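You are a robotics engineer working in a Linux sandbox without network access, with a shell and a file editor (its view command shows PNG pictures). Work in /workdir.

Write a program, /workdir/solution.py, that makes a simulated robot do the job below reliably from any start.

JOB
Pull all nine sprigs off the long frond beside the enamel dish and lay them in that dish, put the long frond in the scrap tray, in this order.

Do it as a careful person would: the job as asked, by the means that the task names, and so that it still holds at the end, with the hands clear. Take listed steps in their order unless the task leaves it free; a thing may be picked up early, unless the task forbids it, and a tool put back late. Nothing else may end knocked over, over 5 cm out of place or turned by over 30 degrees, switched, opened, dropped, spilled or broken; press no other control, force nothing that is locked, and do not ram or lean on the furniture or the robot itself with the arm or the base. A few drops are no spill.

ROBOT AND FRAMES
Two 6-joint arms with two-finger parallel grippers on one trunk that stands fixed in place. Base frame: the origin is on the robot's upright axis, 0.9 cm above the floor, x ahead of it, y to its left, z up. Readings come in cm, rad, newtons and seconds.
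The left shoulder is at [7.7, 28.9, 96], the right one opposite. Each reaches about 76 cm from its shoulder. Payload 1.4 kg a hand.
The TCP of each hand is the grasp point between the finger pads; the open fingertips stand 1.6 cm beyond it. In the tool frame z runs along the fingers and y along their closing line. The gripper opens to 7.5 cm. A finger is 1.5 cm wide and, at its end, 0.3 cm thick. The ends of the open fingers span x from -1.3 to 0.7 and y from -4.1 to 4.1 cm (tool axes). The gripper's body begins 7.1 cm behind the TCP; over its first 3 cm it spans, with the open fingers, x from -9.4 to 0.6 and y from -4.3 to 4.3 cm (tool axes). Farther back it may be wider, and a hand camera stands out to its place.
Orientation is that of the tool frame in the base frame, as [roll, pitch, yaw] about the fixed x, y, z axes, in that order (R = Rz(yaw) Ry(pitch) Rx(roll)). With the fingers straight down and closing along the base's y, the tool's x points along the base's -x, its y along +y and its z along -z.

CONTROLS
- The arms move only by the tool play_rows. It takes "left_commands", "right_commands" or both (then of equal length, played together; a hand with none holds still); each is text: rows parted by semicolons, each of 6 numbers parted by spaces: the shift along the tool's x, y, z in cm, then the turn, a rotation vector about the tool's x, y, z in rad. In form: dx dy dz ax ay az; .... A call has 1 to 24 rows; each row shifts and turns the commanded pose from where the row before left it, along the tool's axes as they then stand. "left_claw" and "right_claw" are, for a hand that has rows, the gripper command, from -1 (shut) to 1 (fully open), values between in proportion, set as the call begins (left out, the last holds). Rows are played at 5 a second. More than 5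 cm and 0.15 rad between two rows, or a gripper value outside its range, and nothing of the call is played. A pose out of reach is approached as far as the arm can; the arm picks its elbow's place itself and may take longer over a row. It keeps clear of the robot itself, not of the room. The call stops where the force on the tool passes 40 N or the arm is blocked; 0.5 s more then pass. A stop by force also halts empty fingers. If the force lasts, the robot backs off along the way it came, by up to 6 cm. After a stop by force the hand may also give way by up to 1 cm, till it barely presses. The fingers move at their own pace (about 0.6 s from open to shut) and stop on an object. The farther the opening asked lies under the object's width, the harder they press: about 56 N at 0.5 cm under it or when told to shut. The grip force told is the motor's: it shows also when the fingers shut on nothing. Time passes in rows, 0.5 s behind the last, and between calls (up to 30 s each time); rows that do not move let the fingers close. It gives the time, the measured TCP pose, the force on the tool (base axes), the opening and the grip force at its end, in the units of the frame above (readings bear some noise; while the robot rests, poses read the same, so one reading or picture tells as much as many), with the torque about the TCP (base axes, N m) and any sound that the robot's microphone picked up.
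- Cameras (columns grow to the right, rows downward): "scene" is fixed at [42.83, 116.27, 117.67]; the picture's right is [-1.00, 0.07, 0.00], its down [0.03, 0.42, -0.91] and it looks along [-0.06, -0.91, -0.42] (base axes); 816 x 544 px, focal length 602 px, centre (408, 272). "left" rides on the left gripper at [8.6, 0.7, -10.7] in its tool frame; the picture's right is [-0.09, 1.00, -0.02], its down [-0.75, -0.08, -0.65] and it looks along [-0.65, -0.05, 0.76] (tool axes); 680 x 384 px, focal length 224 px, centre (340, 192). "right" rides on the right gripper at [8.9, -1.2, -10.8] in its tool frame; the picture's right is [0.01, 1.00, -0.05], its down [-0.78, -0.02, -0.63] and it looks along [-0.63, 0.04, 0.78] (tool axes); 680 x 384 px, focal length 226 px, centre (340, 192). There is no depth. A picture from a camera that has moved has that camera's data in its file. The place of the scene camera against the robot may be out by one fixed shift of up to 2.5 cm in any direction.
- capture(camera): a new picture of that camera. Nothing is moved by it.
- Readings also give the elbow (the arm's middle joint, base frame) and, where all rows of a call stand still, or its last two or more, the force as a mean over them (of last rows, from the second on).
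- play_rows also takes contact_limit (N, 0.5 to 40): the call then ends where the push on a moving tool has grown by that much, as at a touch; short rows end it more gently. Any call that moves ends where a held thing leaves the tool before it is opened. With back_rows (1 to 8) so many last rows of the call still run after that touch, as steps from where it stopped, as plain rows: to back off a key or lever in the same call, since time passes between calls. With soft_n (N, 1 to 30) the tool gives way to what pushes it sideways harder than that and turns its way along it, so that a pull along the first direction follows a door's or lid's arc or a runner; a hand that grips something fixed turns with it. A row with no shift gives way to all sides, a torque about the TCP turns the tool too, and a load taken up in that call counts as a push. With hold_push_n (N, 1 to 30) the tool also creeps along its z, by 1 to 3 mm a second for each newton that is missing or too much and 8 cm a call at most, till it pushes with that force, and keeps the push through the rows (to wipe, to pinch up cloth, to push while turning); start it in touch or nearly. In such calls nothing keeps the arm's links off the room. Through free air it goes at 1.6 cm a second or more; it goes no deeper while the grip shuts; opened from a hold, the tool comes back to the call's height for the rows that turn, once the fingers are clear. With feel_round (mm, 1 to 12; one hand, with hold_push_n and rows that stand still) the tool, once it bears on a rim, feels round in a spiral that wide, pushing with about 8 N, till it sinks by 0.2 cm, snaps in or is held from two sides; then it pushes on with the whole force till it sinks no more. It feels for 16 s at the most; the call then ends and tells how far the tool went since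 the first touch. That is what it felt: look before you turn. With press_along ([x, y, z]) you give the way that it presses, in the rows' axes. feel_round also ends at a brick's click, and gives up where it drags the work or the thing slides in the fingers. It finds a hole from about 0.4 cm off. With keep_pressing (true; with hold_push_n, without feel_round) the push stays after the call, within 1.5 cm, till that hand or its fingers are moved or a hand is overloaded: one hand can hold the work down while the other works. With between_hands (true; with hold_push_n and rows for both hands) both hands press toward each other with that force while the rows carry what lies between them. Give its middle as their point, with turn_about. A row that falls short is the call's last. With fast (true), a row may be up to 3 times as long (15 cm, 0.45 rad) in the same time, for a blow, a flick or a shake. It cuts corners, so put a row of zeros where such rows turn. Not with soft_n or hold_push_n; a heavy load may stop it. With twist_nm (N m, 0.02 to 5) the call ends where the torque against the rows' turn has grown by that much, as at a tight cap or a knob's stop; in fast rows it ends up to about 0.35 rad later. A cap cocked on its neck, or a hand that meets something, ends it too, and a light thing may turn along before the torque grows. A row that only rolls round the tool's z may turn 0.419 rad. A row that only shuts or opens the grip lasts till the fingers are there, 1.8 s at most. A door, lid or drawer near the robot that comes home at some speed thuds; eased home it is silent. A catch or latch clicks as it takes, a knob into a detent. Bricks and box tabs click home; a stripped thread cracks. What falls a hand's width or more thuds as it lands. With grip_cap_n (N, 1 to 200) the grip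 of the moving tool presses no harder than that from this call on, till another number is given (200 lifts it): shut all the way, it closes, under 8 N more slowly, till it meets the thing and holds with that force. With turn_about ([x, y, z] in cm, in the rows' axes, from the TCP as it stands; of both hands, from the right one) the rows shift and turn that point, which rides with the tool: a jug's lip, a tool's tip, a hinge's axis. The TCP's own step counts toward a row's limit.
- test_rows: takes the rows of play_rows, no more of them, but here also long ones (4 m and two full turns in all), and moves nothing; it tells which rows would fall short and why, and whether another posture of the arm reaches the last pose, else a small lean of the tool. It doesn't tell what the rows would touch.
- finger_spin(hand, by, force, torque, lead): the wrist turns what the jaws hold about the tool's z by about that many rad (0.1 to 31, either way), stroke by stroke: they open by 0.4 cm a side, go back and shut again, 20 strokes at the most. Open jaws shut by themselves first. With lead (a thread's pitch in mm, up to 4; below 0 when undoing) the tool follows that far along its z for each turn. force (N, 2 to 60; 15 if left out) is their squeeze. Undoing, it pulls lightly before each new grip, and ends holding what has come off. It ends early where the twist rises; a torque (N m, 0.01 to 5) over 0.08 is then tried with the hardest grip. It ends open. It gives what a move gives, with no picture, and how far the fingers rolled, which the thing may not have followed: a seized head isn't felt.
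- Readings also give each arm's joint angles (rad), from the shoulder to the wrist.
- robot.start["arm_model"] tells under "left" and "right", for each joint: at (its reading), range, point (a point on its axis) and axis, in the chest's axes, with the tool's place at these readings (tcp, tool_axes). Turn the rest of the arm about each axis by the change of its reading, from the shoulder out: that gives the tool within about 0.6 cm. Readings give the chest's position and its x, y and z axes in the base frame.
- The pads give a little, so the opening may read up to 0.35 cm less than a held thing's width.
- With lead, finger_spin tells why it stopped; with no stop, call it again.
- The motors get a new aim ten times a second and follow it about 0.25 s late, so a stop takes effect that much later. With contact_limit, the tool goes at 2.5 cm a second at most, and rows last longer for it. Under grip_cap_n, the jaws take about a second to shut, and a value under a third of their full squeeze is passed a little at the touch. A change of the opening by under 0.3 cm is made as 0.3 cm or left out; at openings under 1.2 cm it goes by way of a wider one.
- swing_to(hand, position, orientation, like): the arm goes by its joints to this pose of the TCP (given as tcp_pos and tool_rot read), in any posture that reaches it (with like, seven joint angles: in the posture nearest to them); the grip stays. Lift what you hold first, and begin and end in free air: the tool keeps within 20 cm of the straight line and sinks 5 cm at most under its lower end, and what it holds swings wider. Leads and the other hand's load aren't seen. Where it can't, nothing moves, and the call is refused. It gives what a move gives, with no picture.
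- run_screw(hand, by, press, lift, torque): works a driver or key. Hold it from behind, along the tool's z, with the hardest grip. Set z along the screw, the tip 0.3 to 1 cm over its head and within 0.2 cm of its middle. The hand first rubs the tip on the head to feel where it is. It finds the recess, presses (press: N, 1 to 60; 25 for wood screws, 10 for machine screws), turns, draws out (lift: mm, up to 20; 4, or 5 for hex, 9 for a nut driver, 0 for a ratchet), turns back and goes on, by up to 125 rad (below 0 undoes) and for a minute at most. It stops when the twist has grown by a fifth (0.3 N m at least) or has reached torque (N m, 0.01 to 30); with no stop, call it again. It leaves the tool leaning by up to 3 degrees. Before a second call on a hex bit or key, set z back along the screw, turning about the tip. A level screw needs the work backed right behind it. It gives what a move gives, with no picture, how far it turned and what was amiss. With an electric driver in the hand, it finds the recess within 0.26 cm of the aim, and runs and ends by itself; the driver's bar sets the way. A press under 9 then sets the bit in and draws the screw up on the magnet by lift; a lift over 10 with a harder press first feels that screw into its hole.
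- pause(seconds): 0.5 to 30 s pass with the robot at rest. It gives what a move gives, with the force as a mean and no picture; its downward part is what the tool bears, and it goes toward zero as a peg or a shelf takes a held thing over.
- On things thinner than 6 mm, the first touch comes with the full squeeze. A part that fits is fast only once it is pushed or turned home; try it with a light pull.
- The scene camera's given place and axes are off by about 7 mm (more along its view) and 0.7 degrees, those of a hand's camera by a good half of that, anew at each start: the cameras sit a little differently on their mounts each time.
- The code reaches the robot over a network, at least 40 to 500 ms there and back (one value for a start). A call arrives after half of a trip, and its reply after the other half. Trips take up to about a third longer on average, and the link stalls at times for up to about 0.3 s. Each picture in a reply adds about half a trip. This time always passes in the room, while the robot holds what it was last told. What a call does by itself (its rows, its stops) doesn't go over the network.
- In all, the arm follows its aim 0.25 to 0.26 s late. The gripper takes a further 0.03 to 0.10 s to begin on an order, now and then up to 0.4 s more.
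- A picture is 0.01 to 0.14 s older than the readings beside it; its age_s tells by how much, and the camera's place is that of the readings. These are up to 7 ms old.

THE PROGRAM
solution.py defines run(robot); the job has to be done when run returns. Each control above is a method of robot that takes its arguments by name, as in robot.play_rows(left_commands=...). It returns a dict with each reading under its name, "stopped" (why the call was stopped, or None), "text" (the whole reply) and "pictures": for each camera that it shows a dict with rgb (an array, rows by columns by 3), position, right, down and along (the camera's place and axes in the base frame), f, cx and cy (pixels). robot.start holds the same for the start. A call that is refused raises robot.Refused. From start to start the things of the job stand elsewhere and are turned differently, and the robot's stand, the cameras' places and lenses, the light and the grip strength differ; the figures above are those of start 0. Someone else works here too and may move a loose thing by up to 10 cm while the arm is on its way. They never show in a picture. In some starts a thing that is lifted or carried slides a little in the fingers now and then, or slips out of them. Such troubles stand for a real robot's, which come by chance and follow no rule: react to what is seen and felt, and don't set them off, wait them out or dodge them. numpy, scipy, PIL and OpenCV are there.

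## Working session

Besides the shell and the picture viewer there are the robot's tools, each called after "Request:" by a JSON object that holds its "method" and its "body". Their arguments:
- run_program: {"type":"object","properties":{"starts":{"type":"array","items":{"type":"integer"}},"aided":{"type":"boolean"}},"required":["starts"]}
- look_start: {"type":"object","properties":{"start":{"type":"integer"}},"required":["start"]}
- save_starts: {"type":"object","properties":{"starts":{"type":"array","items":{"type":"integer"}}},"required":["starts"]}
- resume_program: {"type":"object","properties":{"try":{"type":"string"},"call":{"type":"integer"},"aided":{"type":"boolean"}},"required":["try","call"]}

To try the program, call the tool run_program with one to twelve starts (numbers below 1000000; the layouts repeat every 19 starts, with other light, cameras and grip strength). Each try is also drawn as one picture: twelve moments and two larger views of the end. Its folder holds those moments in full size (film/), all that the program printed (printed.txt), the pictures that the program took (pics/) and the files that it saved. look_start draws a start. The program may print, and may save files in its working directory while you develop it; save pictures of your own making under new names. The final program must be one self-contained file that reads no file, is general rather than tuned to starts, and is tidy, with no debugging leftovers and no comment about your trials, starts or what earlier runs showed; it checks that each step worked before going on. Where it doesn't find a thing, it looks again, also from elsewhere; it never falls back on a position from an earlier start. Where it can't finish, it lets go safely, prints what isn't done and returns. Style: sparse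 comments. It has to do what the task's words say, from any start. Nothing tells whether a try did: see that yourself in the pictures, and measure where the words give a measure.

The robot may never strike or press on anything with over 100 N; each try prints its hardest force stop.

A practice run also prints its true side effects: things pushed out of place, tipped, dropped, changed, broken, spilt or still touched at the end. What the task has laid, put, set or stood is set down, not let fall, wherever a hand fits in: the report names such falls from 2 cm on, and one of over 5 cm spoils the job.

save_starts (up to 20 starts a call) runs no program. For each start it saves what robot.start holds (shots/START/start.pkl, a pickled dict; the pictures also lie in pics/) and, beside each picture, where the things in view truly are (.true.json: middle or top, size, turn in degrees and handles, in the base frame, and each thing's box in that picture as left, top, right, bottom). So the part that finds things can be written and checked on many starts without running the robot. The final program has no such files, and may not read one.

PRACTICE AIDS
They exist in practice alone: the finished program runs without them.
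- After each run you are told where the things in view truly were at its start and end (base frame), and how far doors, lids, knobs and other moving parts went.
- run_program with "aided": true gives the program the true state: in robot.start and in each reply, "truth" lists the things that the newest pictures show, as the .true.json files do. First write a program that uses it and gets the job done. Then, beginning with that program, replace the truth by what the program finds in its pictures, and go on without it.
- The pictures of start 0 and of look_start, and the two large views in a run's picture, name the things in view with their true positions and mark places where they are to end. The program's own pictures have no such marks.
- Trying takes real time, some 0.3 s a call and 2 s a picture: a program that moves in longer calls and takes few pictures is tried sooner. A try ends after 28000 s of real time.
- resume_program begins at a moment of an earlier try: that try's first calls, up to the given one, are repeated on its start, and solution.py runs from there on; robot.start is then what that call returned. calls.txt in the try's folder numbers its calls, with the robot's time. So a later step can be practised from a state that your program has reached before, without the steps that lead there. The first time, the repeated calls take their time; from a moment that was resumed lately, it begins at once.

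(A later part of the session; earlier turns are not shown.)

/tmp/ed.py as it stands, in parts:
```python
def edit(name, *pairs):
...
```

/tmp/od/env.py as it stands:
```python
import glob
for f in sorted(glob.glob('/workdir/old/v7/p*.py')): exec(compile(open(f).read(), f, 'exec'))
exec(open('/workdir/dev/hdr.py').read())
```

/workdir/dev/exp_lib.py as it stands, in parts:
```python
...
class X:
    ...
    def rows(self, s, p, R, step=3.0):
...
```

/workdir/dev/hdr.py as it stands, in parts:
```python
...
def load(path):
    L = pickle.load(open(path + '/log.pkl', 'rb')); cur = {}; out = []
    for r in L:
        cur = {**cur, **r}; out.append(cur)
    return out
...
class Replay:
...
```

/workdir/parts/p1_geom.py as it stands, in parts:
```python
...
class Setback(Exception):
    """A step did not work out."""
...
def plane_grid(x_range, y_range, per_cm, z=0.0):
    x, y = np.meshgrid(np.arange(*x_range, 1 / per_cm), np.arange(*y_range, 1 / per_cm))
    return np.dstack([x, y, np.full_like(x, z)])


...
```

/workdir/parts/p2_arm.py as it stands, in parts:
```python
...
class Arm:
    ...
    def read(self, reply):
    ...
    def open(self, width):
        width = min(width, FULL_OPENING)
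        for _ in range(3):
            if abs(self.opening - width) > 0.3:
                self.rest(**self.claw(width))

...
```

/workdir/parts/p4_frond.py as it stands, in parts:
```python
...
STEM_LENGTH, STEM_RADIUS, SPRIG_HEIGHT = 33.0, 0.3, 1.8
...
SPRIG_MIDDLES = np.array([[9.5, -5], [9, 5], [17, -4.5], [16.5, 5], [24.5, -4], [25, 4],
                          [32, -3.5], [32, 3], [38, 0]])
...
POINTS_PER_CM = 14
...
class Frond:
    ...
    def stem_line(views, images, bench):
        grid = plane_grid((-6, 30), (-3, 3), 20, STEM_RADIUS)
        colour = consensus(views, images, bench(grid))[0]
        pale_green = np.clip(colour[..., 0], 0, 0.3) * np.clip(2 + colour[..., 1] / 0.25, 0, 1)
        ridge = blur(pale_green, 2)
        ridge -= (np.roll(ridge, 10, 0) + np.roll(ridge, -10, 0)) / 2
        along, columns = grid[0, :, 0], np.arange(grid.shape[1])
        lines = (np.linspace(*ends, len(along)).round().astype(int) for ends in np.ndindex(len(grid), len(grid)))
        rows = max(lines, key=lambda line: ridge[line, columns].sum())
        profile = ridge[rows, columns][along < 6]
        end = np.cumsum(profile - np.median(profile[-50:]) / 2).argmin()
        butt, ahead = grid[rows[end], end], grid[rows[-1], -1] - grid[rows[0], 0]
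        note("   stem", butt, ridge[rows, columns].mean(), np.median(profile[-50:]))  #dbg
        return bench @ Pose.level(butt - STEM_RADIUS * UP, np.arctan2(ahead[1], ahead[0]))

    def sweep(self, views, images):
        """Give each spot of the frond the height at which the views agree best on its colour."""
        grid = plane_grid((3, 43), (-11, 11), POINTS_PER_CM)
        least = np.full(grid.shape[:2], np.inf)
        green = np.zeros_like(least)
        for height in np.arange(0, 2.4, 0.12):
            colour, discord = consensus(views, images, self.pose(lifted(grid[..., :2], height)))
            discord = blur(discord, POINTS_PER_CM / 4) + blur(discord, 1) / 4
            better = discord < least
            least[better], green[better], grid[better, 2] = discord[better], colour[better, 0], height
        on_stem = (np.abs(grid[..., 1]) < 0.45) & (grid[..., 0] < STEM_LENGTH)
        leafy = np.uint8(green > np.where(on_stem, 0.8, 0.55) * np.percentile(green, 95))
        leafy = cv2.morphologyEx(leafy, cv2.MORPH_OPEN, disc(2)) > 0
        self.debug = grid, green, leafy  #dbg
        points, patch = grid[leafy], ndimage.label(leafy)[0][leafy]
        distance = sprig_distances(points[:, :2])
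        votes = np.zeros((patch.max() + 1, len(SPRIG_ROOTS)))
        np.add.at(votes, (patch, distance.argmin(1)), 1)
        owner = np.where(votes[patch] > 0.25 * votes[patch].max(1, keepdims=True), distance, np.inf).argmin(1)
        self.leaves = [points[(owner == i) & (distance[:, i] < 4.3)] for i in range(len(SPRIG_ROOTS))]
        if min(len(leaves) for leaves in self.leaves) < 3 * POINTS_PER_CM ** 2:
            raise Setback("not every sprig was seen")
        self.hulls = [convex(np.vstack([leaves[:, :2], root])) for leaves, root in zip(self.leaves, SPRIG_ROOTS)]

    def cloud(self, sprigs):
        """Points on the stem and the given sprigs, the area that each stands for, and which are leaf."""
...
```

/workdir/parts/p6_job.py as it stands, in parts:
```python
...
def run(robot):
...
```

```bash
cd /workdir && cat parts/p2_arm.py; cat dev/t104.py; cat dev/ed.py; cat dev/build.py
```

```text
# ---------------------------------------------------------------- robot

MOST_ROWS = 24
MOST_PUSH = 8
SLACK_GRIP, SPRIG_GRIP, SURE_GRIP = 0.35, 0.65, 1.25
FIRST_STEM_GRIP, STEM_GRIP, UNCAPPED = 7, 45, 200
NARROWEST_SPRIG = 2.8


def stated_camera(picture):
    axes = np.array([picture[name] for name in ("right", "down", "along")], float).T
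    return Pose(picture["position"], Rotation.from_matrix(axes).as_matrix())


class View:
    """One picture with its camera, and colour measures balanced on the grey gripper."""

    def __init__(self, picture, camera, tool, opening, wrist_axes):
        self.picture, self.camera, self.tool = picture, camera, tool
        self.opening, self.wrist_axes = opening, wrist_axes
        self.f = float(picture["f"])
        self.centre = np.array([picture["cx"], picture["cy"]], float) - 0.5
        self.rgb = np.asarray(picture["rgb"])  #dbg
        logs = np.log(blur(picture["rgb"], 0.6) + 8)
        self.light = logs @ np.float32([0.4, 0.4, 0.2])
        body = plane_grid((-8.6, -7.4), (-2.5, 2.5), 4, 0.3).reshape(-1, 3)
        finger = plane_grid((-5.5, -3), (0.7, 1.5), 5, 0.6).reshape(-1, 3) + [0, opening / 2, 0]
        gripper = np.vstack([body, finger, finger * [1, -1, 1]])[None, :, ::-1]
        grey = np.nanmedian(self.sample(logs, tool(gripper))[0], 0)
        logs -= grey
        self.green = logs @ np.float32([-0.75, 1, -0.25])
        self.blue = logs @ np.float32([-0.6, -0.4, 1])
        self.leaf = np.clip((self.green - 0.08) / 0.26, 0, 1)
        ridge = cv2.morphologyEx(blur(self.green, 0.8), cv2.MORPH_TOPHAT, disc(9))
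        self.stalk = np.clip((ridge - 0.02) / 0.08, 0, 1) * (cv2.dilate(self.green, disc(2)) < 0.29)
        self.clutter = np.zeros(self.leaf.shape, bool)
        dull = (np.abs(blur(self.green, 1)) < 0.12) & (np.abs(blur(self.blue, 1)) < 0.13)
        self.light -= grey.mean()
        dull &= self.light < 0.45
        self.near_hand = self.hand_outline()
        self.hidden = cv2.morphologyEx(np.uint8(dull), cv2.MORPH_OPEN, disc(1)) & self.near_hand

    def hand_outline(self):
        mask = np.zeros(self.light.shape, np.uint8)
        half = self.opening / 2
        parts = [list(itertools.product((-9.5, 1.0), (-6, 6), (-11.5, -6.6)))]
        for side in (-1, 1):
            ends = itertools.product((-1.6, 1.1), (side * (half - 0.5), side * (half + 0.9)), (2.1,))
            roots = itertools.product((-9.5, 1.1), (side * (half - 0.5), side * (half + 4)), (-7.1,))
            parts.append(list(ends) + list(roots))
        for corners in parts:
            cv2.fillConvexPoly(mask, np.int32(convex(self.pixels(self.tool(corners)))), 1)
        return mask

    def count_as_hand(self, points, radius):
        for (column, row), depth in zip(self.pixels(points), self.camera.inverse(points)[:, 2]):
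            if depth > 2:
                cv2.circle(self.near_hand, (int(column), int(row)), int(self.f * radius / depth), 1, cv2.FILLED)

    def pixels(self, points):
        local = self.camera.inverse(points)
        return self.centre + self.f * local[..., :2] / np.maximum(local[..., 2:], 0.05)

    def rays(self, pixels):
        return unit(lifted((pixels - self.centre) / self.f, 1.0) @ self.camera.R.T)

    def sample(self, image, points):
        """The image at a grid of points in the room; nan outside the picture."""
        return cv2.remap(np.float32(image), np.float32(self.pixels(points)), None,
                         cv2.INTER_LINEAR, borderValue=(np.nan,) * 4)

    def unhidden(self, image, margin=1):
        return np.where(cv2.dilate(self.hidden, disc(margin)) > 0, np.nan, image)

    def uncluttered(self, image, margin=1):
        return np.where(self.clutter, np.nan, self.unhidden(image, margin))


class Arm:
    """Moves one arm in poses that allow for the measured skew of its wrist."""

    def __init__(self, robot, side):
        self.robot, self.side, self.other = robot, side, None
        self.chain = Chain(robot.start, side)
        self.skew = np.zeros(3)
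        self.camera_shift = np.zeros(3)
        self.opening, self.last_full = FULL_OPENING, None
        self.pops = self.brushes = 0
        self.read(robot.start)
        self.command = self.reading
        self.mount = self.reading.inverse @ stated_camera(robot.start["pictures"][side])

    def read(self, reply):
        angles = reply[self.side + "_tool_rot"]
        self.reading = Pose(reply[self.side + "_tcp_pos"], Rotation.from_euler("xyz", angles).as_matrix())
        if not self.empty:
            self.last_full = self.pose
        self.opening = float(reply[self.side + "_gripper_width"])
        self.squeeze = float(reply[self.side + "_gripper_force"])
        self.force = np.array(reply[self.side + "_contact_force"], float)
        self.pops += sum(line.count("pop") for line in reply["text"].splitlines() if line.startswith("heard:"))

    def skewed(self, pose, way=1):
        return pose.turned(way * self.skew @ self.chain.wrist_axes(pose), pose.p)

    @property
    def pose(self):
        return self.skewed(self.reading)

    @property
    def empty(self):
        return self.opening < 0.1

    @property
    def pushing(self):
        return np.linalg.norm(self.force) > MOST_PUSH

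    @property
    def aim(self):
        return self.skewed(self.command)

    def slack(self, pose):
        pose = self.skewed(pose, -1)
        return float(self.chain.slack(pose.p, pose.R))

    def bearing(self, spot):
        return np.arctan2(spot[1] - self.chain.base[1], spot[0] - self.chain.base[0])

    def play(self, rows, **options):
        text = "; ".join(" ".join(f"{value:.5f}" for value in row) for row in rows)
        reply = self.robot.play_rows(**{self.side + "_commands": text}, **options)
        self.read(reply)
        self.other.read(reply)
        for row in rows:
            self.command = self.command @ Pose(row[:3], rot(row[3:]))
        if "out of reach" in reply["text"] and not self.pushing:
            note("     SHORT", [line for line in reply["text"].splitlines() if "out of reach" in line][0][55:])  #dbg
            self.command = self.reading
        brushed = "leant on" in reply["text"]
        self.brushes += brushed
        if reply["stopped"]:
            note("     SHORT", reply["stopped"])  #dbg
            self.command, self.other.command = self.reading, self.other.reading
            raise Setback(reply["stopped"])
        if brushed:
            raise Setback(f"the {self.side} arm brushed against something")

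    def move(self, pose, speed=16.0, via=()):
        path = [self.command]
        for goal in (*via, pose):
            for waypoint in hand_path(path[-1], self.skewed(goal, -1), speed / 5, min(0.13, 0.012 * speed))[1:]:
                path += hand_path(path[-1], self.chain.drawn_in(waypoint), 4.5, 0.145)[1:]
        rows = [np.r_[(b.p - a.p) @ a.R, rotvec(a.R.T @ b.R)] for a, b in itertools.pairwise(path)]
        for first in range(0, len(rows), MOST_ROWS):
            self.play(rows[first:first + MOST_ROWS])
        if np.linalg.norm(self.reading.p - self.command.p) > 1.4: note("     SHORT", self.side, self.reading.p - self.command.p, self.slack(pose))  #dbg

    def shift(self, by, speed=6.0):
        self.move(self.aim.shifted(by), speed)

    def settle(self, pose, speed=6.0, within=0.12, tries=3):
        """Go to a pose and work off the lag that the joints' friction leaves."""
        if np.linalg.norm(pose.p - self.pose.p) > 1.5:
            self.move(pose.shifted(0.25 * UP * (pose.p[2] > self.pose.p[2] - 1)), speed)
        for attempt in range(tries):
            miss = pose.p - self.pose.p
            turn = np.linalg.norm(rotvec(self.aim.R.T @ pose.R))
            if self.pushing or (np.abs(miss).max() < within and turn < 0.015):
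                break
            lead = np.clip(self.aim.p + miss * (0.8 if attempt > 1 else 1) - pose.p, -2, 2)
            self.move(pose.shifted(lead), speed)
        if self.pushing:
            self.move(Pose(self.pose.p + unit(self.force), self.aim.R), speed)
            raise Setback(f"the {self.side} hand met something")

    def touch_down(self, deepest):
        """Sink in small steps till the hand stops following, then take the push off."""
        held_up = 0
        while self.command.p[2] > deepest - 1.2 and held_up < 2 and not self.pushing:
            before = self.reading.p[2]
            self.shift(-0.25 * UP)
            stuck = before - self.reading.p[2] < 0.07 and self.reading.p[2] - self.command.p[2] > 0.3
            held_up = held_up + 1 if stuck else 0
        self.shift((self.reading.p[2] - self.command.p[2] - 0.15) * UP)
        note("   touched", held_up == 2, self.reading.p[2] - deepest)  #dbg

    def park(self, height):
        pose = hand_at(lifted(self.chain.base[:2] * [1, 1.3] + [28, 0], height), 0)
        if np.linalg.norm(pose.p - self.pose.p) > 3:
            self.move(pose)

    def claw(self, width):
        return {self.side + "_claw": float(np.clip(2 * width / FULL_OPENING - 1, -1, 1))}

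    def open(self, width):
        width = min(width, FULL_OPENING)
        for _ in range(3):
            if abs(self.opening - width) > 0.3:
                self.rest(**self.claw(width))

    def grip(self, force):
        """Shut the jaws with that force; gives the opening once they have come to rest."""
        self.play([np.zeros(6)] * 4, grip_cap_n=force, **self.claw(0))
        for _ in range(3):
            before = self.opening
            self.play([np.zeros(6)] * 2)
            if abs(self.opening - before) < 0.12:
                break
        return self.opening

    def rest(self, **order):
        """A row at rest. True if it reports a lost hold, as it may when both pads sink into something soft."""
        try:
            self.play([np.zeros(6)], **order)
        except Setback:
            return True
        return False

    def feel(self):
        self.rest()
        return self.squeeze

    def pinch(self, force, widest=FULL_OPENING):
        """Close on a sprig by the smallest steps till it pushes back; a capped grip would overshoot and crush it."""
        width, touching = self.opening, False
        for _ in range(18):
            if self.opening < NARROWEST_SPRIG:
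                break
            if touching or self.opening < widest:
                self.squeeze = np.median([self.feel() for _ in range(5)])
                if self.squeeze > force:
                    return True
            width = min(self.opening - 0.2, width - 0.015)
            touching = self.rest(grip_cap_n=UNCAPPED, **self.claw(width))
        return False

    def take_sprig(self, width):
        """Pinch a sprig of about that width. A loose hold is taken anew with the steps shifted."""
        pops = self.pops
        self.open(width + 0.72)
        held = self.pinch(SPRIG_GRIP, width - 0.28)
        if held and self.pops == pops and self.squeeze < SURE_GRIP:
            self.open(self.opening + 0.22 + 0.21 * self.squeeze)
            held = self.pinch(SPRIG_GRIP, self.opening - 0.43)
        return held

    def look(self):
        return self.view(self.robot.capture(camera=self.side)["pictures"][self.side])

    def calibrate(self, views):
        """Put the camera's mount right by the fingertips; gives the views anew."""
        shift = fingertip_shift(views)
        if shift is None or np.abs(self.camera_shift + shift).max() > 2:
            raise Setback(f"the {self.side} fingertips weren't made out")
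        self.camera_shift = self.camera_shift + shift
        note("   camera shift", self.side, self.camera_shift)  #dbg
        return [self.view(view.picture) for view in views]

    def view(self, picture):
        self.reading = stated_camera(picture) @ self.mount.inverse
        tool = self.pose
        camera = tool @ self.mount.shifted(self.camera_shift)
        return View(picture, camera, tool, self.opening, self.chain.wrist_axes(tool))

    def viewpoint(self, spot, yaw, height, ahead=0.35):
        """A reachable pose whose camera, that high over a spot, sees it that far off the tool's z."""
        bearing = self.bearing(spot)
        yaw = bearing + np.clip(wrap(yaw - bearing), -1.8, 1.8)
        for lean in np.arange(-0.15, 1.0, 0.05):
            R = rot(lean * heading(bearing - np.pi / 2)) @ rot(yaw * UP) @ FINGERS_DOWN
            ray = R @ [-np.sin(ahead), 0, np.cos(ahead)]
            pose = Pose(spot + ray * height / ray[2] - R @ CAMERA, R)
            if self.slack(pose) > 0.06:
                return pose
        return None

    def look_at(self, spot, yaw, height, ahead=0.35):
        pose = self.viewpoint(np.asarray(spot, float), yaw, height, ahead)
        if pose is not None:
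            self.move(pose)
        return self.look()


import sys
exec(open(f'/workdir/dev/{sys.argv[1]}.py').read())
STATE={}
def truth_error(*a,**k): return ''
try: run(Replay('runs/079_start168',60))
except (Done,AssertionError): pass
L,F,S,views=load_sights('runs/079_start168')
for c,s in S.items():
    if not s['sprigs']: print(c,F.track(views(s)[0],Pose(*s['pose']),[],s['about'],s['spread'])[1])
def edit(name, *pairs):
    import glob
    p=glob.glob(f'/workdir/parts/{name}*')[0] if '/' not in name else name; s=open(p).read()
    for a,b in zip(pairs[::2],pairs[1::2]):
        if isinstance(a,tuple):
            i=s.index(a[0]); j=s.index(a[1],i); s=s[:i]+b+s[j:]
        else:
            assert s.count(a)==1,(s.count(a),a); s=s.replace(a,b)
    open(p,'w').write(s)
import sys, glob, re
mode = sys.argv[1] if len(sys.argv) > 1 else 'dev'
src = "".join(open(f).read().rstrip('\n') + "\n\n\n" for f in sorted(glob.glob('/workdir/parts/p*.py'))).rstrip('\n') + "\n"
if mode == 'final':
    src = "".join(l for l in src.splitlines(True) if not l.rstrip().endswith('#dbg'))
else:
    for f in sys.argv[2:]: src += "\n" + open(f).read()
    src += open('/workdir/dev/wrap.py').read()
compile(src, 'solution.py', 'exec')
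open('/workdir/solution.py', 'w').write(src)
print(len(src.splitlines()), 'lines')
```

```bash
cd /workdir && cat dev/env.py | head -60; grep -h "   stem \[" runs/0[78]*/printed.txt | awk '{print}' | head -50; sed -n 1,30p runs/080_start205/printed.txt | cut -c1-170
```

```text
import glob
for f in sorted(glob.glob('/workdir/parts/p*.py')): exec(compile(open(f).read(), f, 'exec'))
exec(open('/workdir/dev/hdr.py').read())
Not done: not all sprigs are in the dish, and the frond isn't in the scrap tray (the hands can't meet at the next sprig).
```

```bash
cd /workdir && cat dev/hdr.py | head -70; cat dev/g.sh; ls runs/080_start205 | head -20; W=150 bash dev/g.sh 080_start205 0 45
```

```text
import pickle, time, warnings, glob, json, sys
np.set_printoptions(linewidth=200, suppress=True, precision=2)
def note(*a): print(*[np.round(x, 2) if isinstance(x, (float, np.floating)) else x for x in a])
def load(path):
    L = pickle.load(open(path + '/log.pkl', 'rb')); cur = {}; out = []
    for r in L:
        cur = {**cur, **r}; out.append(cur)
    return out
def things(r, name): return [x for x in r['truth'] if x['name'] == name]
def true_frond(r):
    f = things(r, 'long frond')[0]; a = np.radians(f['yaw'])
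    return Pose.level(np.array(f['centre']) - 16.5*heading(a) - .3*UP, a)
class Fake:
    def __init__(s, start): s.start = start
def view_of(arm, r):
    arm.read({**r, 'text': ''}); return arm.view(r['pictures'][arm.side])
def u8(x, lo, hi):
    return cv2.cvtColor(np.uint8(np.clip((np.nan_to_num(np.float32(x), nan=lo) - lo) / (hi - lo), 0, 1) * 255), cv2.COLOR_GRAY2BGR)
def sheet(ims, cols, path='v/a.png', scale=1):
    h = max(i.shape[0] for i in ims); w = max(i.shape[1] for i in ims)
    ims = [np.pad(i, ((0, h - i.shape[0]), (0, w - i.shape[1]), (0, 0))) for i in ims]
    while len(ims) % cols: ims.append(ims[0] * 0)
    o = np.vstack([np.hstack(ims[i:i + cols]) for i in range(0, len(ims), cols)])
    cv2.imwrite(path, cv2.resize(o, None, fx=scale, fy=scale, interpolation=cv2.INTER_AREA if scale < 1 else cv2.INTER_CUBIC))
def load2(path):
    L = pickle.load(open(path + '/log.pkl', 'rb'))
    return L
def with_pics(path, i, r):
    r = dict(r); r['pictures'] = {c: {**p, 'rgb': cv2.imdecode(p['rgb'], 1)} for c, p in (r.get('pictures') or {}).items()}
    return r
class Done(BaseException): pass
class Replay:
    class Refused(Exception): pass
    def __init__(s, path, upto=10**9):
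        s.path = path; s.L = load2(path); s.i = 0; s.start = with_pics(path, 0, s.L[0]); s.upto = min(upto, len(s.L) - 1)
    def __getattr__(s, name):
        def call(**kw):
            if s.i >= s.upto: raise Done()
            s.i += 1
            assert s.L[s.i]['call'][0] == name, ('replay diverged', s.i)
            return with_pics(s.path, s.i, s.L[s.i])
        return call
def load_sights(path):
    L = load2(path); model, S = pickle.load(open(path + '/sights.pkl', 'rb'))
    F = Frond.__new__(Frond); F.leaves, F.hulls, F.debug = model
    def views(s):
        out = []
        for i, cam, tool, opening, clutter in s['views']:
            pic = list(with_pics(path, i, L[i])['pictures'].values())[0]
            v = View(pic, Pose(*cam), Pose(*tool), opening, np.eye(3)); v.clutter = np.unpackbits(clutter).reshape(v.leaf.shape) > 0; out.append(v)
        return out
    return L, F, {s['call']: s for s in S}, views
def overlay(v, F, pose, sprigs, color=(0, 0, 255), k=2):
    im = cv2.resize(v.rgb[..., ::-1], None, fx=k, fy=k, interpolation=cv2.INTER_CUBIC)
    m = np.zeros(im.shape[:2], np.uint8); P = pose(F.cloud(sprigs)[0]); px = np.round((v.pixels(P) + .5) * k - .5).astype(int)
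    ok = (px >= 0).all(1) & (px < m.shape[::-1]).all(1); m[px[ok, 1], px[ok, 0]] = 1
    m = cv2.morphologyEx(m, cv2.MORPH_CLOSE, np.ones((2 * k + 1,) * 2))
    im[cv2.dilate(m, disc(1)) > m] = color
    return im
_stores = {}
def job_at(run, call):
    import io
    store = _stores.get(run) or _stores.setdefault(run, pickle.load(open(f'{run}/snaps.pkl', 'rb')))
    class U(pickle.Unpickler):
        def persistent_load(s, name): return None if name == 'robot' else store[name] if name[0] == '#' else globals()[name]
    job = Job.__new__(Job); job.__dict__ = U(io.BytesIO(store[max(k for k in store if isinstance(k, int) and k <= call)])).load()
    return job
def view_at(job, L, call):
    j = max(i for i in range(call + 1) if 'left_tcp_pos' in L[i])
    job.left.read(L[j]); job.right.read(L[j])
#!/bin/bash
# notes between two calls
awk -v a=$2 -v b=$3 '{n=substr($1,2)+0} n>=a&&n<=b' runs/$1/notes.txt | sed 's/  */ /g; s/ [0-9]*s\]/]/; s/truetilt/T/' | cut -c1-${W:-150}
calls.txt
film
film.png
log.pkl
notes.txt
pics
printed.txt
sights.pkl
snaps.pkl
solution.py
[0] == find_dish
[7] camera shift left [-0.69 -0.12 0.99]
[7] skew [ 0.3 3.31 -0.25] misses 0.72
[7] dish 
[7] == find_tray
[11] tray 
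[11] == learn_frond
[13] spot 0.9 [ 46.31 -27.76 76.24] 120.8
[15] spot 0.83 [ 46.34 -27.67 76.24] 120.8
[35] camera shift right [0.27 0.16 0.22]
[35] BA 783 558 [2.52 0.98 4.23] 2.38
[35] plane [0.02 0.75] -0.38 204 0.23
[35] stem [4.15 2.15 0.3 ] 0.1 0.04
[35] learnt likeness [0.91 0.96 0.97 0.97 0.97 0.97 0.97 0.97 0.97 0.95]
[35] learnt 
[35] == pick_up_frond
[35] pick right [2.1 0. 0.32] [ 0.25 0. -0.97]
[39] sight 0.95 x [-0.37 0.44 -0.18] [-0. 0.1 -0. ] tilt [-0.2 0.7]
[39] line_up 3.2 [ 0.38 0.42 -0.34] [-0.1 0. -0.1]
```

```bash
cd /workdir && for r in runs/07[29]_* runs/080_*; do echo -n "$r "; grep -m1 -E "\] +stem \[" $r/notes.txt | sed 's/  */ /g'; done
```

```text
runs/072_start156 [41 57s] stem [0.35 0.3 0.3 ] 0.19 0.27
runs/072_start157 [35 42s] stem [-1.6 -1.35 0.3 ] 0.19 0.25
runs/072_start158 [35 50s] stem [-0.25 1.65 0.3 ] 0.15 0.18
runs/072_start159 [35 48s] stem [-0.25 0.4 0.3 ] 0.2 0.27
runs/072_start160 [35 50s] stem [-0.15 2.4 0.3 ] 0.2 0.26
runs/072_start161 [35 46s] stem [-0.2 0.25 0.3 ] 0.19 0.26
runs/072_start162 [37 40s] stem [-0.5 0.45 0.3 ] 0.2 0.25
runs/072_start163 [35 50s] stem [-0.25 -0.15 0.3 ] 0.2 0.24
runs/072_start164 runs/072_start165 [35 50s] stem [-0.75 -2.3 0.3 ] 0.21 0.26
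runs/072_start166 [35 41s] stem [-1.7 -0.35 0.3 ] 0.19 0.22
runs/072_start167 [35 55s] stem [0.65 1.85 0.3 ] 0.16 0.19
runs/079_start168 [35 52s] stem [-0.85 1.55 0.3 ] 0.2 0.24
runs/079_start169 [35 46s] stem [-0.15 0.3 0.3 ] 0.15 0.19
runs/079_start170 [35 58s] stem [0.65 0.3 0.3 ] 0.2 0.27
runs/079_start171 [35 49s] stem [-1.1 0.75 0.3 ] 0.2 0.25
runs/079_start172 [35 58s] stem [-0.3 -2.3 0.3] 0.09 0.09
runs/079_start173 [35 47s] stem [ 0.35 -1.7 0.3 ] 0.2 0.27
runs/079_start174 [35 44s] stem [-0.4 -0.65 0.3 ] 0.18 0.2
runs/079_start175 [37 63s] stem [0.75 0.1 0.3 ] 0.19 0.23
runs/079_start182 runs/079_start183 [35 44s] stem [-0.85 -0.7 0.3 ] 0.12 0.14
runs/079_start185 [35 42s] stem [-2.05 0.75 0.3 ] 0.17 0.17
runs/079_start186 [35 47s] stem [-0.25 1.8 0.3 ] 0.2 0.27
runs/080_start176 [35 40s] stem [-0.45 -2.25 0.3 ] 0.17 0.19
runs/080_start177 [35 58s] stem [-0.75 1.5 0.3 ] 0.2 0.27
runs/080_start178 [35 48s] stem [-0.1 0.45 0.3 ] 0.14 0.13
runs/080_start179 [35 54s] stem [-1.8 2.35 0.3 ] 0.19 0.23
runs/080_start180 [35 48s] stem [-0.2 0.75 0.3 ] 0.19 0.22
runs/080_start181 [35 45s] stem [-0. 0.05 0.3 ] 0.17 0.19
runs/080_start184 [35 42s] stem [-0.6 -1.65 0.3 ] 0.15 0.17
runs/080_start201 [35 42s] stem [-1. 0.55 0.3 ] 0.21 0.25
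runs/080_start202 [35 50s] stem [-0.85 -0.7 0.3 ] 0.2 0.25
runs/080_start205 [35 48s] stem [4.15 2.15 0.3 ] 0.1 0.04grep: runs/079_start182/notes.txt: No such file or directory
```

```bash
cd /workdir && cat > dev/t107.py <<'E'
exec(open('/workdir/dev/env.py').read())
for r in sorted(glob.glob('runs/07[29]_*')+glob.glob('runs/080_*')):
    try: model,S=pickle.load(open(r+'/sights.pkl','rb'))
    except Exception as e: continue
    if not model: continue
    c=np.array([l[:,:2].mean(0) for l in model[0]])-SPRIG_MIDDLES
    n=np.array([len(l) for l in model[0]])/POINTS_PER_CM**2
    print(r[5:],c.mean(0),np.abs(c).max().round(1),n.min().round(1),n.max().round(1))
E
python3 dev/t107.py
```

```text
072_start156 [ 0.17 -0.01] 0.9 9.0 15.8
072_start157 [ 0.16 -0.08] 0.8 9.5 14.9
072_start158 [ 0.22 -0.03] 0.8 9.6 15.8
072_start159 [ 0.11 -0.07] 0.9 10.0 16.2
072_start160 [ 0.43 -0.16] 0.9 9.3 15.7
072_start161 [-0.1 -0.1] 0.9 9.5 16.0
072_start162 [ 0.41 -0.12] 0.8 10.2 16.8
072_start163 [0.   0.03] 0.8 9.7 17.0
072_start165 [-0.01  0.03] 0.8 8.8 15.8
072_start166 [ 0.28 -0.04] 0.8 9.2 15.1
072_start167 [ 0.27 -0.06] 0.8 10.2 16.4
079_start168 [ 0.19 -0.08] 0.8 9.8 16.4
079_start169 [-0.12 -0.12] 1.0 9.3 15.0
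079_start170 [0.05 0.01] 0.8 9.5 15.9
079_start171 [ 0.34 -0.02] 0.7 9.7 16.5
079_start172 [-0.17  0.03] 0.9 9.4 15.9
079_start173 [-0.22 -0.06] 1.0 9.6 16.6
079_start174 [ 0.05 -0.12] 0.9 9.8 15.6
079_start175 [0.15 0.01] 0.8 9.5 16.6
079_start183 [ 0.08 -0.06] 0.8 10.0 16.5
079_start185 [ 0.27 -0.07] 0.9 9.9 16.2
079_start186 [ 0.24 -0.11] 0.9 10.2 16.4
080_start176 [ 0.32 -0.06] 0.8 9.8 15.5
080_start177 [ 0.15 -0.12] 1.0 9.8 16.3
080_start178 [ 0.1  -0.12] 0.9 9.4 15.0
080_start179 [ 0.51 -0.12] 0.8 9.6 15.9
080_start180 [-0.06 -0.1 ] 0.9 9.0 15.7
080_start181 [ 0.4  -0.09] 0.9 10.3 16.9
080_start184 [-0.    0.01] 0.8 9.2 16.1
080_start201 [0.01 0.08] 0.7 8.8 15.9
080_start202 [ 0.11 -0.12] 0.9 9.1 15.3
080_start205 [-1.4  -0.25] 2.8 4.6 15.6
```

```bash
cd /workdir && python3 - <<'E'
exec(open('/workdir/dev/ed.py').read())
edit('p4','grid = plane_grid((-6, 30), (-3, 3), 20, STEM_RADIUS)','grid = plane_grid((-6, 30), (-5.5, 5.5), 20, STEM_RADIUS)',
'''            raise Setback("not every sprig was seen")
''','''            raise Setback("not every sprig was seen")
        if np.abs([leaves[:, :2].mean(0) for leaves in self.leaves] - SPRIG_MIDDLES).max() > 2:
            raise Setback("the stem and the sprigs don't fit together")
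''')
E
cat > dev/t108.py <<'E'
import sys
exec(open('/workdir/dev/env.py').read())
STATE={}
def truth_error(*a,**k): return ''
def note(*a):
    if a[0] in ('   stem','SETBACK'): print(*[np.round(x, 2) if isinstance(x, (float, np.floating)) else x for x in a], end=' ')
for r in sys.argv[1:]:
    print(r,end=' '); t=time.time()
    try: run(Replay('runs/'+r,36))
    except (Done,AssertionError): pass
    F=STATE['job'].frond
    print(F and np.abs([l[:,:2].mean(0) for l in F.leaves]-SPRIG_MIDDLES).max().round(2), round(time.time()-t))
E
(python3 dev/t108.py 080_start205 072_start160 079_start172 080_start178 > /tmp/a1 &  python3 dev/t108.py 080_start179 072_start165 080_start176 079_start183 > /tmp/a2; wait); cat /tmp/a1 /tmp/a2
```

```text
080_start205    stem [0.3  2.85 0.3 ] 0.18 0.22 0.94 38
072_start160    stem [-0.15  2.35  0.3 ] 0.2 0.26 0.86 37
079_start172    stem [-0.3 -2.3  0.3] 0.09 0.09 0.93 44
080_start178    stem [-0.1   0.45  0.3 ] 0.14 0.13 0.89 43
080_start179    stem [-1.8   2.35  0.3 ] 0.19 0.23 0.83 40
072_start165    stem [-0.75 -2.3   0.3 ] 0.21 0.26 0.75 39
080_start176    stem [-0.45 -2.25  0.3 ] 0.17 0.19 0.76 41
079_start183    stem [-0.85 -0.75  0.3 ] 0.12 0.14 0.8 40
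```

```bash
cd /workdir && cat dev/t98.py dev/t99.py; grep -E "PULL|SETBACK|SHORT|== |ATTACHED" runs/080_start178/notes.txt | sed 's/  */ /g' | grep -v "== lay" | cut -c1-110
```

```text
import pickle,sys,numpy as np
run,*rs=sys.argv[1:]
L=pickle.load(open(f"/workdir/runs/{run.replace('_','_start')}/log.pkl",'rb'))
for ab in rs:
  a,b=map(int,ab.split(':'))
  for i in range(a,b):
    r=L[i]
    if 'left_tcp_pos' not in r: continue
    kw=r['call'][1]; claw=kw.get('left_claw'); rows=np.array([x.split() for x in (kw.get('left_commands') or kw['right_commands']).split(';')],float)
    print(i,'ask %.2f'%((claw+1)*3.75) if claw is not None else 'move    ' if rows.any() else '        ',r['left_gripper_width'],r['left_gripper_force'],r['left_tcp_pos'][2],r['left_contact_force'],*[l for l in r['text'].splitlines() if l.startswith('heard')],'STOP'*bool(r['stopped']))
import pickle,sys,numpy as np,glob,os,collections
rows=[]
for run in sorted(sys.argv[1:]):
    if not os.path.exists(run+'/log.pkl'): continue
    L=pickle.load(open(run+'/log.pkl','rb'))
    for i in range(2,len(L)-5):
        r=L[i]; kw=r['call'][1]
        if kw.get('grip_cap_n')==200 and 'left_claw' in kw and 'left_gripper_width' in L[i-1]:
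            w0=L[i-1]['left_gripper_width']; ask=(kw['left_claw']+1)*3.75
            rest=[]
            for j in range(i+1,i+6):
                if 'left_claw' in L[j]['call'][1] or 'left_gripper_width' not in L[j]: break
                rest.append((L[j]['left_gripper_width'],L[j]['left_gripper_force']))
            rest=np.median(rest,0) if rest else (np.nan,np.nan)
            rows.append((run[5:].replace('start',''),i,w0,L[i-1]['left_gripper_force'],ask,r['left_gripper_width'],r['left_gripper_force'],bool(r['stopped']),r['t']-L[i-1]['t'],*rest))
pickle.dump(rows,open('/tmp/steps.pkl','wb'))
c=collections.defaultdict(list)
for r in rows: c[r[0]].append(r)
for k,v in c.items():
    odd=[r for r in v if r[2]-r[5]>.38]
    print(k,len(v),'stops',sum(r[7] for r in v),'dt %.2f'%np.median([r[8] for r in v]),*[f"{r[1]}:{r[2]}>{r[5]}@{r[6]}>{r[9]}{'S'*r[7]}" for r in odd])
[0 0s] == find_dish
[7 7s] == find_tray
[11 14s] == learn_frond
[35 48s] == pick_up_frond
[55 86s] == pluck
[97 140s] PULL 8 175 4.6 4.14 4.14 3 1
[117 164s] == pluck
[162 215s] PULL 7 -115 4.9 4.26 4.29 2 1
[182 240s] == pluck
[219 285s] PULL 6 -65 4.6 4.1 4.1 2 1
[239 310s] == pluck
[257 334s] SHORT stopped in row 1 (left hand): the held thing left the tool; the commanded pose is now the mea
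[300 380s] PULL 5 -115 4.5 3.84 3.84 5 1
[320 404s] == pluck
[337 429s] SHORT stopped in row 1 (left hand): the held thing left the tool; the commanded pose is now the mea
[345 437s] SHORT stopped in row 1 (left hand): the held thing left the tool; the commanded pose is now the mea
[362 455s] PULL 4 135 4.4 4.14 4.18 2 1
[383 483s] == pluck
[438 550s] PULL 3 -110 4.7 3.88 3.95 4 1
[458 577s] == pluck
[478 614s] == take_butt_back
[496 638s] == pluck
[528 683s] PULL 2 -64 4.9 4.37 4.37 1 1
[548 708s] == pluck
[564 734s] SHORT stopped in row 1 (left hand): the held thing left the tool; the commanded pose is now the mea
[581 751s] PULL 1 -108 4.9 4.52 4.56 2 1
[603 779s] == pluck
[632 823s] SHORT stopped in row 1 (left hand): the held thing left the tool; the commanded pose is now the mea
[649 840s] PULL 0 105 5.0 4.45 4.45 2 1
[670 869s] == gather
[672 871s] == take_stem_over
[693 902s] == scrap_stem
[708 929s] == locate_frond
```

```bash
cd /workdir && cat > dev/t109.py <<'E'
import pickle,sys,numpy as np
run=sys.argv[1]
L=pickle.load(open(f"/workdir/runs/{run.replace('_','_start')}/log.pkl",'rb'))
line=[]
for i,r in enumerate(L):
    if 'left_tcp_pos' not in r or i==0: continue
    kw=r['call'][1]
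    if not (kw.get('left_commands') or kw.get('right_commands')): continue
    claw=kw.get('left_claw'); rows=np.array([x.split() for x in (kw.get('left_commands') or kw['right_commands']).split(';')],float)
    w,f=r['left_gripper_width'],r['left_gripper_force']
    heard=[l[6:].strip()[:28] for l in r['text'].splitlines() if l.startswith('heard')]
    if 2.5<w<5.2 or heard:
        if not line: line.append(f'#{i}')
        line.append(('A' if claw is not None else 'm' if rows.any() else '')+(f'{w}@' if claw is not None or rows.any() else '')+f'{f}'+('S' if r['stopped'] else '')+(f'|F{np.linalg.norm(r["left_contact_force"]):.0f}' if np.linalg.norm(r["left_contact_force"])>2.5 else '')+''.join(f'<{h}>' for h in heard))
    elif line: print(*line); print(); line=[]
E
python3 dev/t109.py 080_178
```

```text
#71 A5.09@0.0 A4.79@0.0 A4.48@0.5 A4.14@1.1 1.4 1.8 1.4 1.4 1.1 m4.14@2.7 2.7 2.6 2.5 2.6 3.1 m4.14@2.4 2.7 2.5 3.2 2.6 2.9 m4.14@2.7<pop> 2.8 2.7 2.4 2.5 2.7 m4.14@2.4 m4.14@2.5 2.7 3.0 2.9 2.7 2.2 m4.14@2.1|F3 m4.14@2.2 m4.14@2.5 2.3 2.0 2.2 2.8 2.5

#132 A5.02@0.0 A5.02@0.0 A5.02@0.0 A5.02@0.0 A4.71@0.0 A4.52@0.7 1.2 0.8 0.9 0.6 1.1 A4.9@0.0 A4.64@0.3 A4.26@2.0 2.4 2.0 2.3 2.5 2.0 m4.29@2.7 3.1 3.1 3.3 4.1 3.2 m4.29@2.5<pop> 2.5 1.9 2.9 2.9 2.9 m4.29@2.8 m4.29@2.5 3.1 2.3 3.2 2.9 2.5 m4.29@3.0 m4.29@3.1 m4.29@2.5 2.6 3.0 2.9 3.1 2.8

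#199 A5.09@0.2 A4.79@0.0 A4.48@0.7 A4.1@1.9 1.7 1.6 1.7 1.7 1.1 m4.1@2.3 2.8 2.2 2.4 2.3 3.0 m4.1@2.3<pop> 1.6 1.6 1.6 2.4 2.1 m4.1@2.0|F4 m4.1@1.8 2.7 2.0 2.3 1.7 2.4 m4.1@2.4 m4.1@2.2 m4.1@2.2 2.0 1.8 2.3 2.2 1.6

#254 A4.9@0.0 A4.6@0.1 A4.29@1.3 A4.07@0.1S|F3 1.6 0.9 0.9 0.8 0.9 A4.48@0.0 A4.18@0.1 A3.84@2.6 2.3 2.3 2.6 2.9 2.2 m3.84@2.5 3.6 3.4 3.6 3.0 3.2 m3.84@3.1 2.8 2.6 3.4 3.1 2.7 m3.84@2.5 2.8 2.7 2.2 2.5 2.9 m3.84@1.5 1.8 1.6 2.2 2.3 2.2 m3.84@2.1<pop> 1.7 1.8 1.9 2.1 2.1 m3.84@2.2 m3.84@2.1 1.6 2.0 1.5 1.5 2.4 m3.84@1.8 m3.84@1.8 m3.84@1.7 1.8 2.1 1.7 2.2 1.9

#334 A5.09@0.0 A4.79@0.0 A4.52@1.5 A4.29@0.0S 1.7 1.1 0.8 1.5 1.1 A4.83@0.1 A4.52@0.7 A4.18@2.3S 1.9 2.1 2.1 2.2 1.8 m4.18@2.9 3.1 2.7 2.9 2.6 2.7 m4.18@2.8<pop> 3.5 2.9 2.6 2.9 3.6 m4.18@3.4 m4.18@3.5 3.7 3.1 3.0 3.2 2.7 m4.18@3.2 m4.18@3.4 m4.18@3.0|F3 m4.18@2.8 3.2 3.2 3.7 3.1 3.4

#400 A5.09@0.2 A4.79@1.4 A4.48@0.6 A4.26@1.0 0.6 0.0 0.3 0.0 1.1 A3.88@2.6 2.8 2.7 2.2 2.1 2.5 m3.91@3.8 3.2 3.4 3.2 3.8 3.4 m3.91@3.6 3.1 3.8 3.6 3.3 3.4 m3.91@3.2 3.4 3.3 3.1 3.3 3.0 m3.95@2.2<pop> 1.6 1.5 2.0 1.6 1.8 m3.95@1.4|F3 m3.95@2.2 1.9 1.7 1.6 2.0 2.0 m3.95@2.0 m3.95@1.6 m3.95@2.0 1.7 2.1 1.8 1.5 1.5

#495 A3.04@0.0 m3.04@0.0 m3.04@0.1 m3.04@0.0 m3.04@0.0 m3.04@0.1 m3.04@0.0

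#515 A5.02@0.1 A4.75@1.4 A4.37@2.6 3.1 2.7 3.2 2.5 2.5 m4.37@2.4<pop> 2.4 2.6 2.2 2.5 2.1 m4.37@2.3 m4.37@2.7 2.6 2.6 1.9 2.4 2.5 m4.37@2.3|F3 m4.37@2.3 m4.37@2.3 2.1 2.5 1.7 2.6 2.9

#562 A5.09@0.2 A4.83@1.5 A4.56@1.9S 2.7 2.7 2.5 2.1 2.8 m4.56@2.9 2.9 3.0 2.6 3.0 3.0 m4.56@2.2<pop> 2.7 2.6 2.8 2.7 3.0 m4.56@2.5 m4.56@2.9 2.6 2.7 2.2 3.1 2.5 m4.56@2.4 m4.56@2.6 m4.56@2.6 m4.56@2.7 m4.56@2.4 2.6 2.4 2.5 2.9 2.4

#618 A5.17@0.1 A5.17@0.0 A5.17@0.0 A5.17@0.0 A4.86@0.0 A4.56@0.1 0.9 1.2 1.3 1.3 0.7 A5.05@0.0 A4.79@0.3 A4.71@0.2 A4.45@1.0S 1.4 1.3 1.3 1.5 1.5 m4.45@1.8 2.8 2.6|F3 2.1 2.3 2.1 m4.45@1.9<pop> 2.2 2.1 1.5 1.7 1.6 m4.45@1.4 m4.45@1.5 2.0 1.7 1.6 1.8 1.6 m4.45@1.9 m4.45@1.7 m4.45@2.1 m4.45@2.2 1.8 1.9 1.6 2.2 1.7
```

```bash
cd /workdir && printf 'def run(robot):\n    raise RuntimeError("probe")\n' > solution.py
```

```text
(no output)
```

Request:
{"method": "resume_program", "body": {"try": "080_start178", "call": 383, "aided": true}}

```text
start 178: the program crashed; ended at 484 s after 0 calls; force stops 0; side effects: long frond is still touched; picture: runs/081_start178/film.png
truly, at the start (base frame, cm): enamel dish middle [45.2, 17.3, 77.1], turned 102.0 degrees; leafy sprig middle [51.1, -30.2, 76.5], turned 99.0 degrees; leafy sprig middle [42.4, -32.0, 76.5], turned 99.0 degrees; leafy sprig middle [49.4, -22.8, 76.5], turned 99.0 degrees; leafy sprig middle [41.3, -24.4, 76.5], turned 99.0 degrees; leafy sprig middle [47.9, -15.2, 76.5], turned 99.0 degrees; leafy sprig middle [40.8, -16.1, 76.5], turned 99.0 degrees; leafy sprig middle [46.7, -8.7, 76.5], turned 99.0 degrees; leafy sprig middle [40.2, -9.1, 76.5], turned 99.0 degrees; leafy sprig middle [42.2, -3.7, 76.5], turned 99.0 degrees; long frond middle [45.6, -23.6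, 75.9], turned 99.0 degrees; scrap tray top [40.7, 60.4, 76.0], turned 90.0 degrees
truly, at the end (base frame, cm): enamel dish middle [45.2, 17.3, 77.1], turned 102.0 degrees; leafy sprig middle [51.9, -29.7, 81.0], turned 95.0 degrees; leafy sprig middle [43.0, -30.9, 80.9], turned 95.0 degrees; leafy sprig middle [50.8, -22.2, 81.1], turned 95.0 degrees; leafy sprig middle [42.6, -23.2, 81.0], turned 95.0 degrees; leafy sprig middle [47.8, 21.9, 76.9], turned -79.0 degrees; leafy sprig middle [40.8, 20.4, 76.9], turned 117.0 degrees; leafy sprig middle [43.7, 27.0, 76.9], turned 161.0 degrees; leafy sprig middle [48.1, 28.0, 76.9], turned 16.0 degrees; leafy sprig middle [38.0, 25.8, 76.9], turned 130.0 degrees; long frond middle [46.9, -22.7, 80.4], turned 95.0 degrees; steel bowl middle [74.1, 32.3, 82.2], turned 117.0 degrees; scrap tray middle [40.7, 60.4, 77.4], turned 90.0 degrees; large steel basin middle [82.0, -6.3, 83.0], turned 145.0 degrees
Traceback (most recent call last):
  File "solution.py", line 2, in run
    raise RuntimeError("probe")
RuntimeError: probe
```

Request:
{"method": "resume_program", "body": {"try": "080_start178", "call": 458, "aided": true}}

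```text
start 178: the program crashed; ended at 577 s after 0 calls; force stops 0; side effects: long sprig broken; long frond is still touched; picture: runs/082_start178/film.png
truly, at the start (base frame, cm): enamel dish middle [45.2, 17.3, 77.1], turned 102.0 degrees; leafy sprig middle [51.1, -30.2, 76.5], turned 99.0 degrees; leafy sprig middle [42.4, -32.0, 76.5], turned 99.0 degrees; leafy sprig middle [49.4, -22.8, 76.5], turned 99.0 degrees; leafy sprig middle [41.3, -24.4, 76.5], turned 99.0 degrees; leafy sprig middle [47.9, -15.2, 76.5], turned 99.0 degrees; leafy sprig middle [40.8, -16.1, 76.5], turned 99.0 degrees; leafy sprig middle [46.7, -8.7, 76.5], turned 99.0 degrees; leafy sprig middle [40.2, -9.1, 76.5], turned 99.0 degrees; leafy sprig middle [42.2, -3.7, 76.5], turned 99.0 degrees; long frond middle [45.6, -23.6, 75.9], turned 99.0 degrees; scrap tray top [40.7, 60.4, 76.0], turned 90.0 degrees
truly, at the end (base frame, cm): enamel dish middle [45.2, 17.3, 77.1], turned 102.0 degrees; leafy sprig middle [51.7, -29.7, 81.2], turned 94.0 degrees; leafy sprig middle [42.8, -30.8, 81.1], turned 94.0 degrees; leafy sprig middle [50.1, 16.3, 76.9], turned 15.0 degrees; leafy sprig middle [47.8, 21.9, 76.9], turned -79.0 degrees; leafy sprig middle [40.8, 20.4, 76.9], turned 117.0 degrees; leafy sprig middle [43.7, 27.0, 76.9], turned 161.0 degrees; leafy sprig middle [48.1, 28.0, 76.9], turned 16.0 degrees; leafy sprig middle [38.0, 25.8, 76.9], turned 130.0 degrees; long frond middle [46.8, -22.7, 80.5], turned 94.0 degrees; steel bowl middle [74.1, 32.3, 82.2], turned 117.0 degrees; large steel basin middle [82.0, -6.3, 83.0], turned 145.0 degrees; wilted sprig middle [90.5, 18.4, 76.9], turned -170.0 degrees
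Traceback (most recent call last):
  File "solution.py", line 2, in run
    raise RuntimeError("probe")
RuntimeError: probe
```

```bash
cd /workdir && python3 dev/t98.py 080_178 399:425 | cut -c1-80; W=140 bash dev/g.sh 080_start178 384 400
```

```text
399 ask 5.43 5.4 0.1 81.79 [-1.1, 1.2, 0.0] 
400 ask 5.20 5.09 0.2 81.79 [-0.5, 0.9, 0.7] 
401 ask 4.89 4.79 1.4 81.79 [0.6, -0.3, 0.5] 
402 ask 4.59 4.48 0.6 81.8 [-0.8, -1.2, 0.4] 
403 ask 4.28 4.26 1.0 81.8 [0.3, -1.3, -0.6] 
404          4.26 0.6 81.8 [-0.6, 0.1, 0.1] 
405          4.26 0.0 81.8 [-0.3, -0.1, 0.2] 
406          4.26 0.3 81.8 [-0.7, -0.7, -0.4] 
407          4.26 0.0 81.8 [0.4, -0.3, 0.0] 
408          4.26 1.1 81.8 [0.2, -0.1, -0.6] 
409 ask 4.06 3.88 2.6 81.8 [-0.9, 0.7, -1.5] 
410          3.88 2.8 81.8 [-0.3, 0.0, -0.4] 
411          3.88 2.7 81.8 [-0.8, -1.0, 0.0] 
412          3.88 2.2 81.8 [0.3, -0.1, -0.3] 
413          3.88 2.1 81.8 [0.1, 0.5, 0.9] 
414          3.88 2.5 81.8 [-0.9, -0.5, 0.4] 
415 move     3.91 3.8 81.41 [-0.4, -1.3, -0.3] 
416          3.91 3.2 81.41 [0.3, -0.5, -0.1] 
417          3.91 3.4 81.41 [-0.3, -0.3, -0.4] 
418          3.91 3.2 81.41 [0.9, -1.2, -0.4] 
419          3.91 3.8 81.41 [0.1, -0.6, 0.2] 
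420          3.91 3.4 81.41 [0.7, -0.5, -0.4] 
421 move     3.91 3.6 81.92 [-0.1, 0.4, -1.5] 
422          3.91 3.1 81.91 [0.7, 0.3, -0.2] 
423          3.91 3.8 81.91 [0.9, -0.7, -1.3] 
424          3.91 3.6 81.91 [1.0, -0.1, -1.2] 
[385] sight 0.94 x [0.02 0.31 0.01] [ 0.2 -0.5 0.3] tilt [ 0.4 -0.1]
[385] plan 3 1.4
[385] MEET left [3] cost 0.0 at [-9. 4.5 4.47] 93.05 tips [16.58 3.44 -0.65] -110.0 [-0.25 0. ] w 4.71 7.11
[391] sight 0.95 x [-0.2 -0.66 -0.23] [ 0.5 -0.4 0.1] tilt [0.3 0.8]
[391] line_up 3.6 [ 0.55 -0.17 -0.53] [ 0.4 -1.1 0.1]
[398] sight 0.93 x [ 0.07 -0.02 -0.12] [ 0.2 -0.4 0.6] tilt [0.7 1. ]
[398] line_up 0.0 [-0.08 0.03 0.1 ] [ 0.6 -0.6 0.5]
```

```bash
cd /workdir && python3 dev/build.py final && cat > dev/t110.py <<'E'
import pickle,sys,numpy as np,glob,os
rows=[]
for run in sorted(sys.argv[1:]):
    if not os.path.exists(run+'/log.pkl'): continue
    L=pickle.load(open(run+'/log.pkl','rb'))
    def rest(j):
        kw=L[j]['call'][1]
        return 'left_commands' in kw and 'left_claw' not in kw and not np.array([x.split() for x in kw['left_commands'].split(';')],float).any()
    for i in range(8,len(L)-12):
        kw=L[i]['call'][1]
        if kw.get('grip_cap_n')==200 and 'left_claw' in kw and all(rest(j) for j in range(i+1,i+6)) and all(rest(j) for j in range(i-5,i)):
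            f=lambda a,b:np.array([L[j].get('left_gripper_force',np.nan) for j in range(a,b)])
            b,a=f(i-5,i),f(i+1,i+6)
            rows.append((run[5:].replace('start',''),i,L[i-1]['left_gripper_width'],L[i]['left_gripper_width'],'left_claw' in L[i-6]['call'][1],L[i-6]['left_gripper_force'],b,a.mean(),np.nanmean(f(i+7,i+12))))
rows=[r for r in rows if r[6].max()>0.35]
for r in sorted(rows,key=lambda r:r[6].mean()): print(r[0],r[1],r[2],'%.2f'%(r[2]-r[3]),'A' if r[4] else 'm',r[5],'b %.1f %.1f'%(r[6].mean(),r[6].max()),'a %.1f %.1f'%r[7:])
E
python3 dev/t110.py runs/079_* runs/080_*
```

```text
1890 lines
080_181 367 4.78 0.28 A 0.1 b 0.2 0.4 a 1.4 1.9
080_202 697 4.49 0.35 m 0.1 b 0.3 0.7 a 2.1 0.1
080_179 392 4.9 0.35 A 0.4 b 0.3 0.5 a 2.1 2.1
079_172 593 4.56 0.21 m 0.0 b 0.3 0.5 a 0.9 0.2
079_173 643 4.61 0.27 A 0.5 b 0.4 0.6 a 2.1 3.0
080_201 730 4.72 0.27 m 0.4 b 0.4 0.9 a 1.6 1.3
080_178 409 4.26 0.38 A 1.0 b 0.4 1.1 a 2.5 3.4
079_185 369 4.88 0.29 A 0.5 b 0.4 0.7 a 1.9 1.8
079_168 164 4.54 0.27 A 1.9 b 0.5 0.7 a 1.2 1.8
080_202 166 4.42 0.28 A 0.7 b 0.5 0.9 a 1.5 2.5
079_168 285 4.1 0.27 m 0.5 b 0.5 0.8 a 1.8 0.1
080_179 582 4.55 0.17 m 0.5 b 0.6 0.7 a 1.6 1.3
080_181 677 4.62 0.27 A 0.6 b 0.6 0.9 a 1.7 2.3
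080_179 712 4.55 0.26 A 1.0 b 0.6 1.1 a 1.9 2.3
079_185 430 4.59 0.30 A 3.8 b 0.6 1.0 a 1.8 2.6
079_186 631 4.58 0.27 A 0.3 b 0.6 0.8 a 1.7 2.3
080_179 332 4.06 0.35 A 0.0 b 0.6 1.0 a 2.2 3.6
079_168 398 4.77 0.29 A 0.9 b 0.7 1.6 a 1.4 2.2
```

```bash
cd /workdir && printf 'def run(robot):\n    raise RuntimeError("probe")\n' > solution.py
```

```text
(no output)
```

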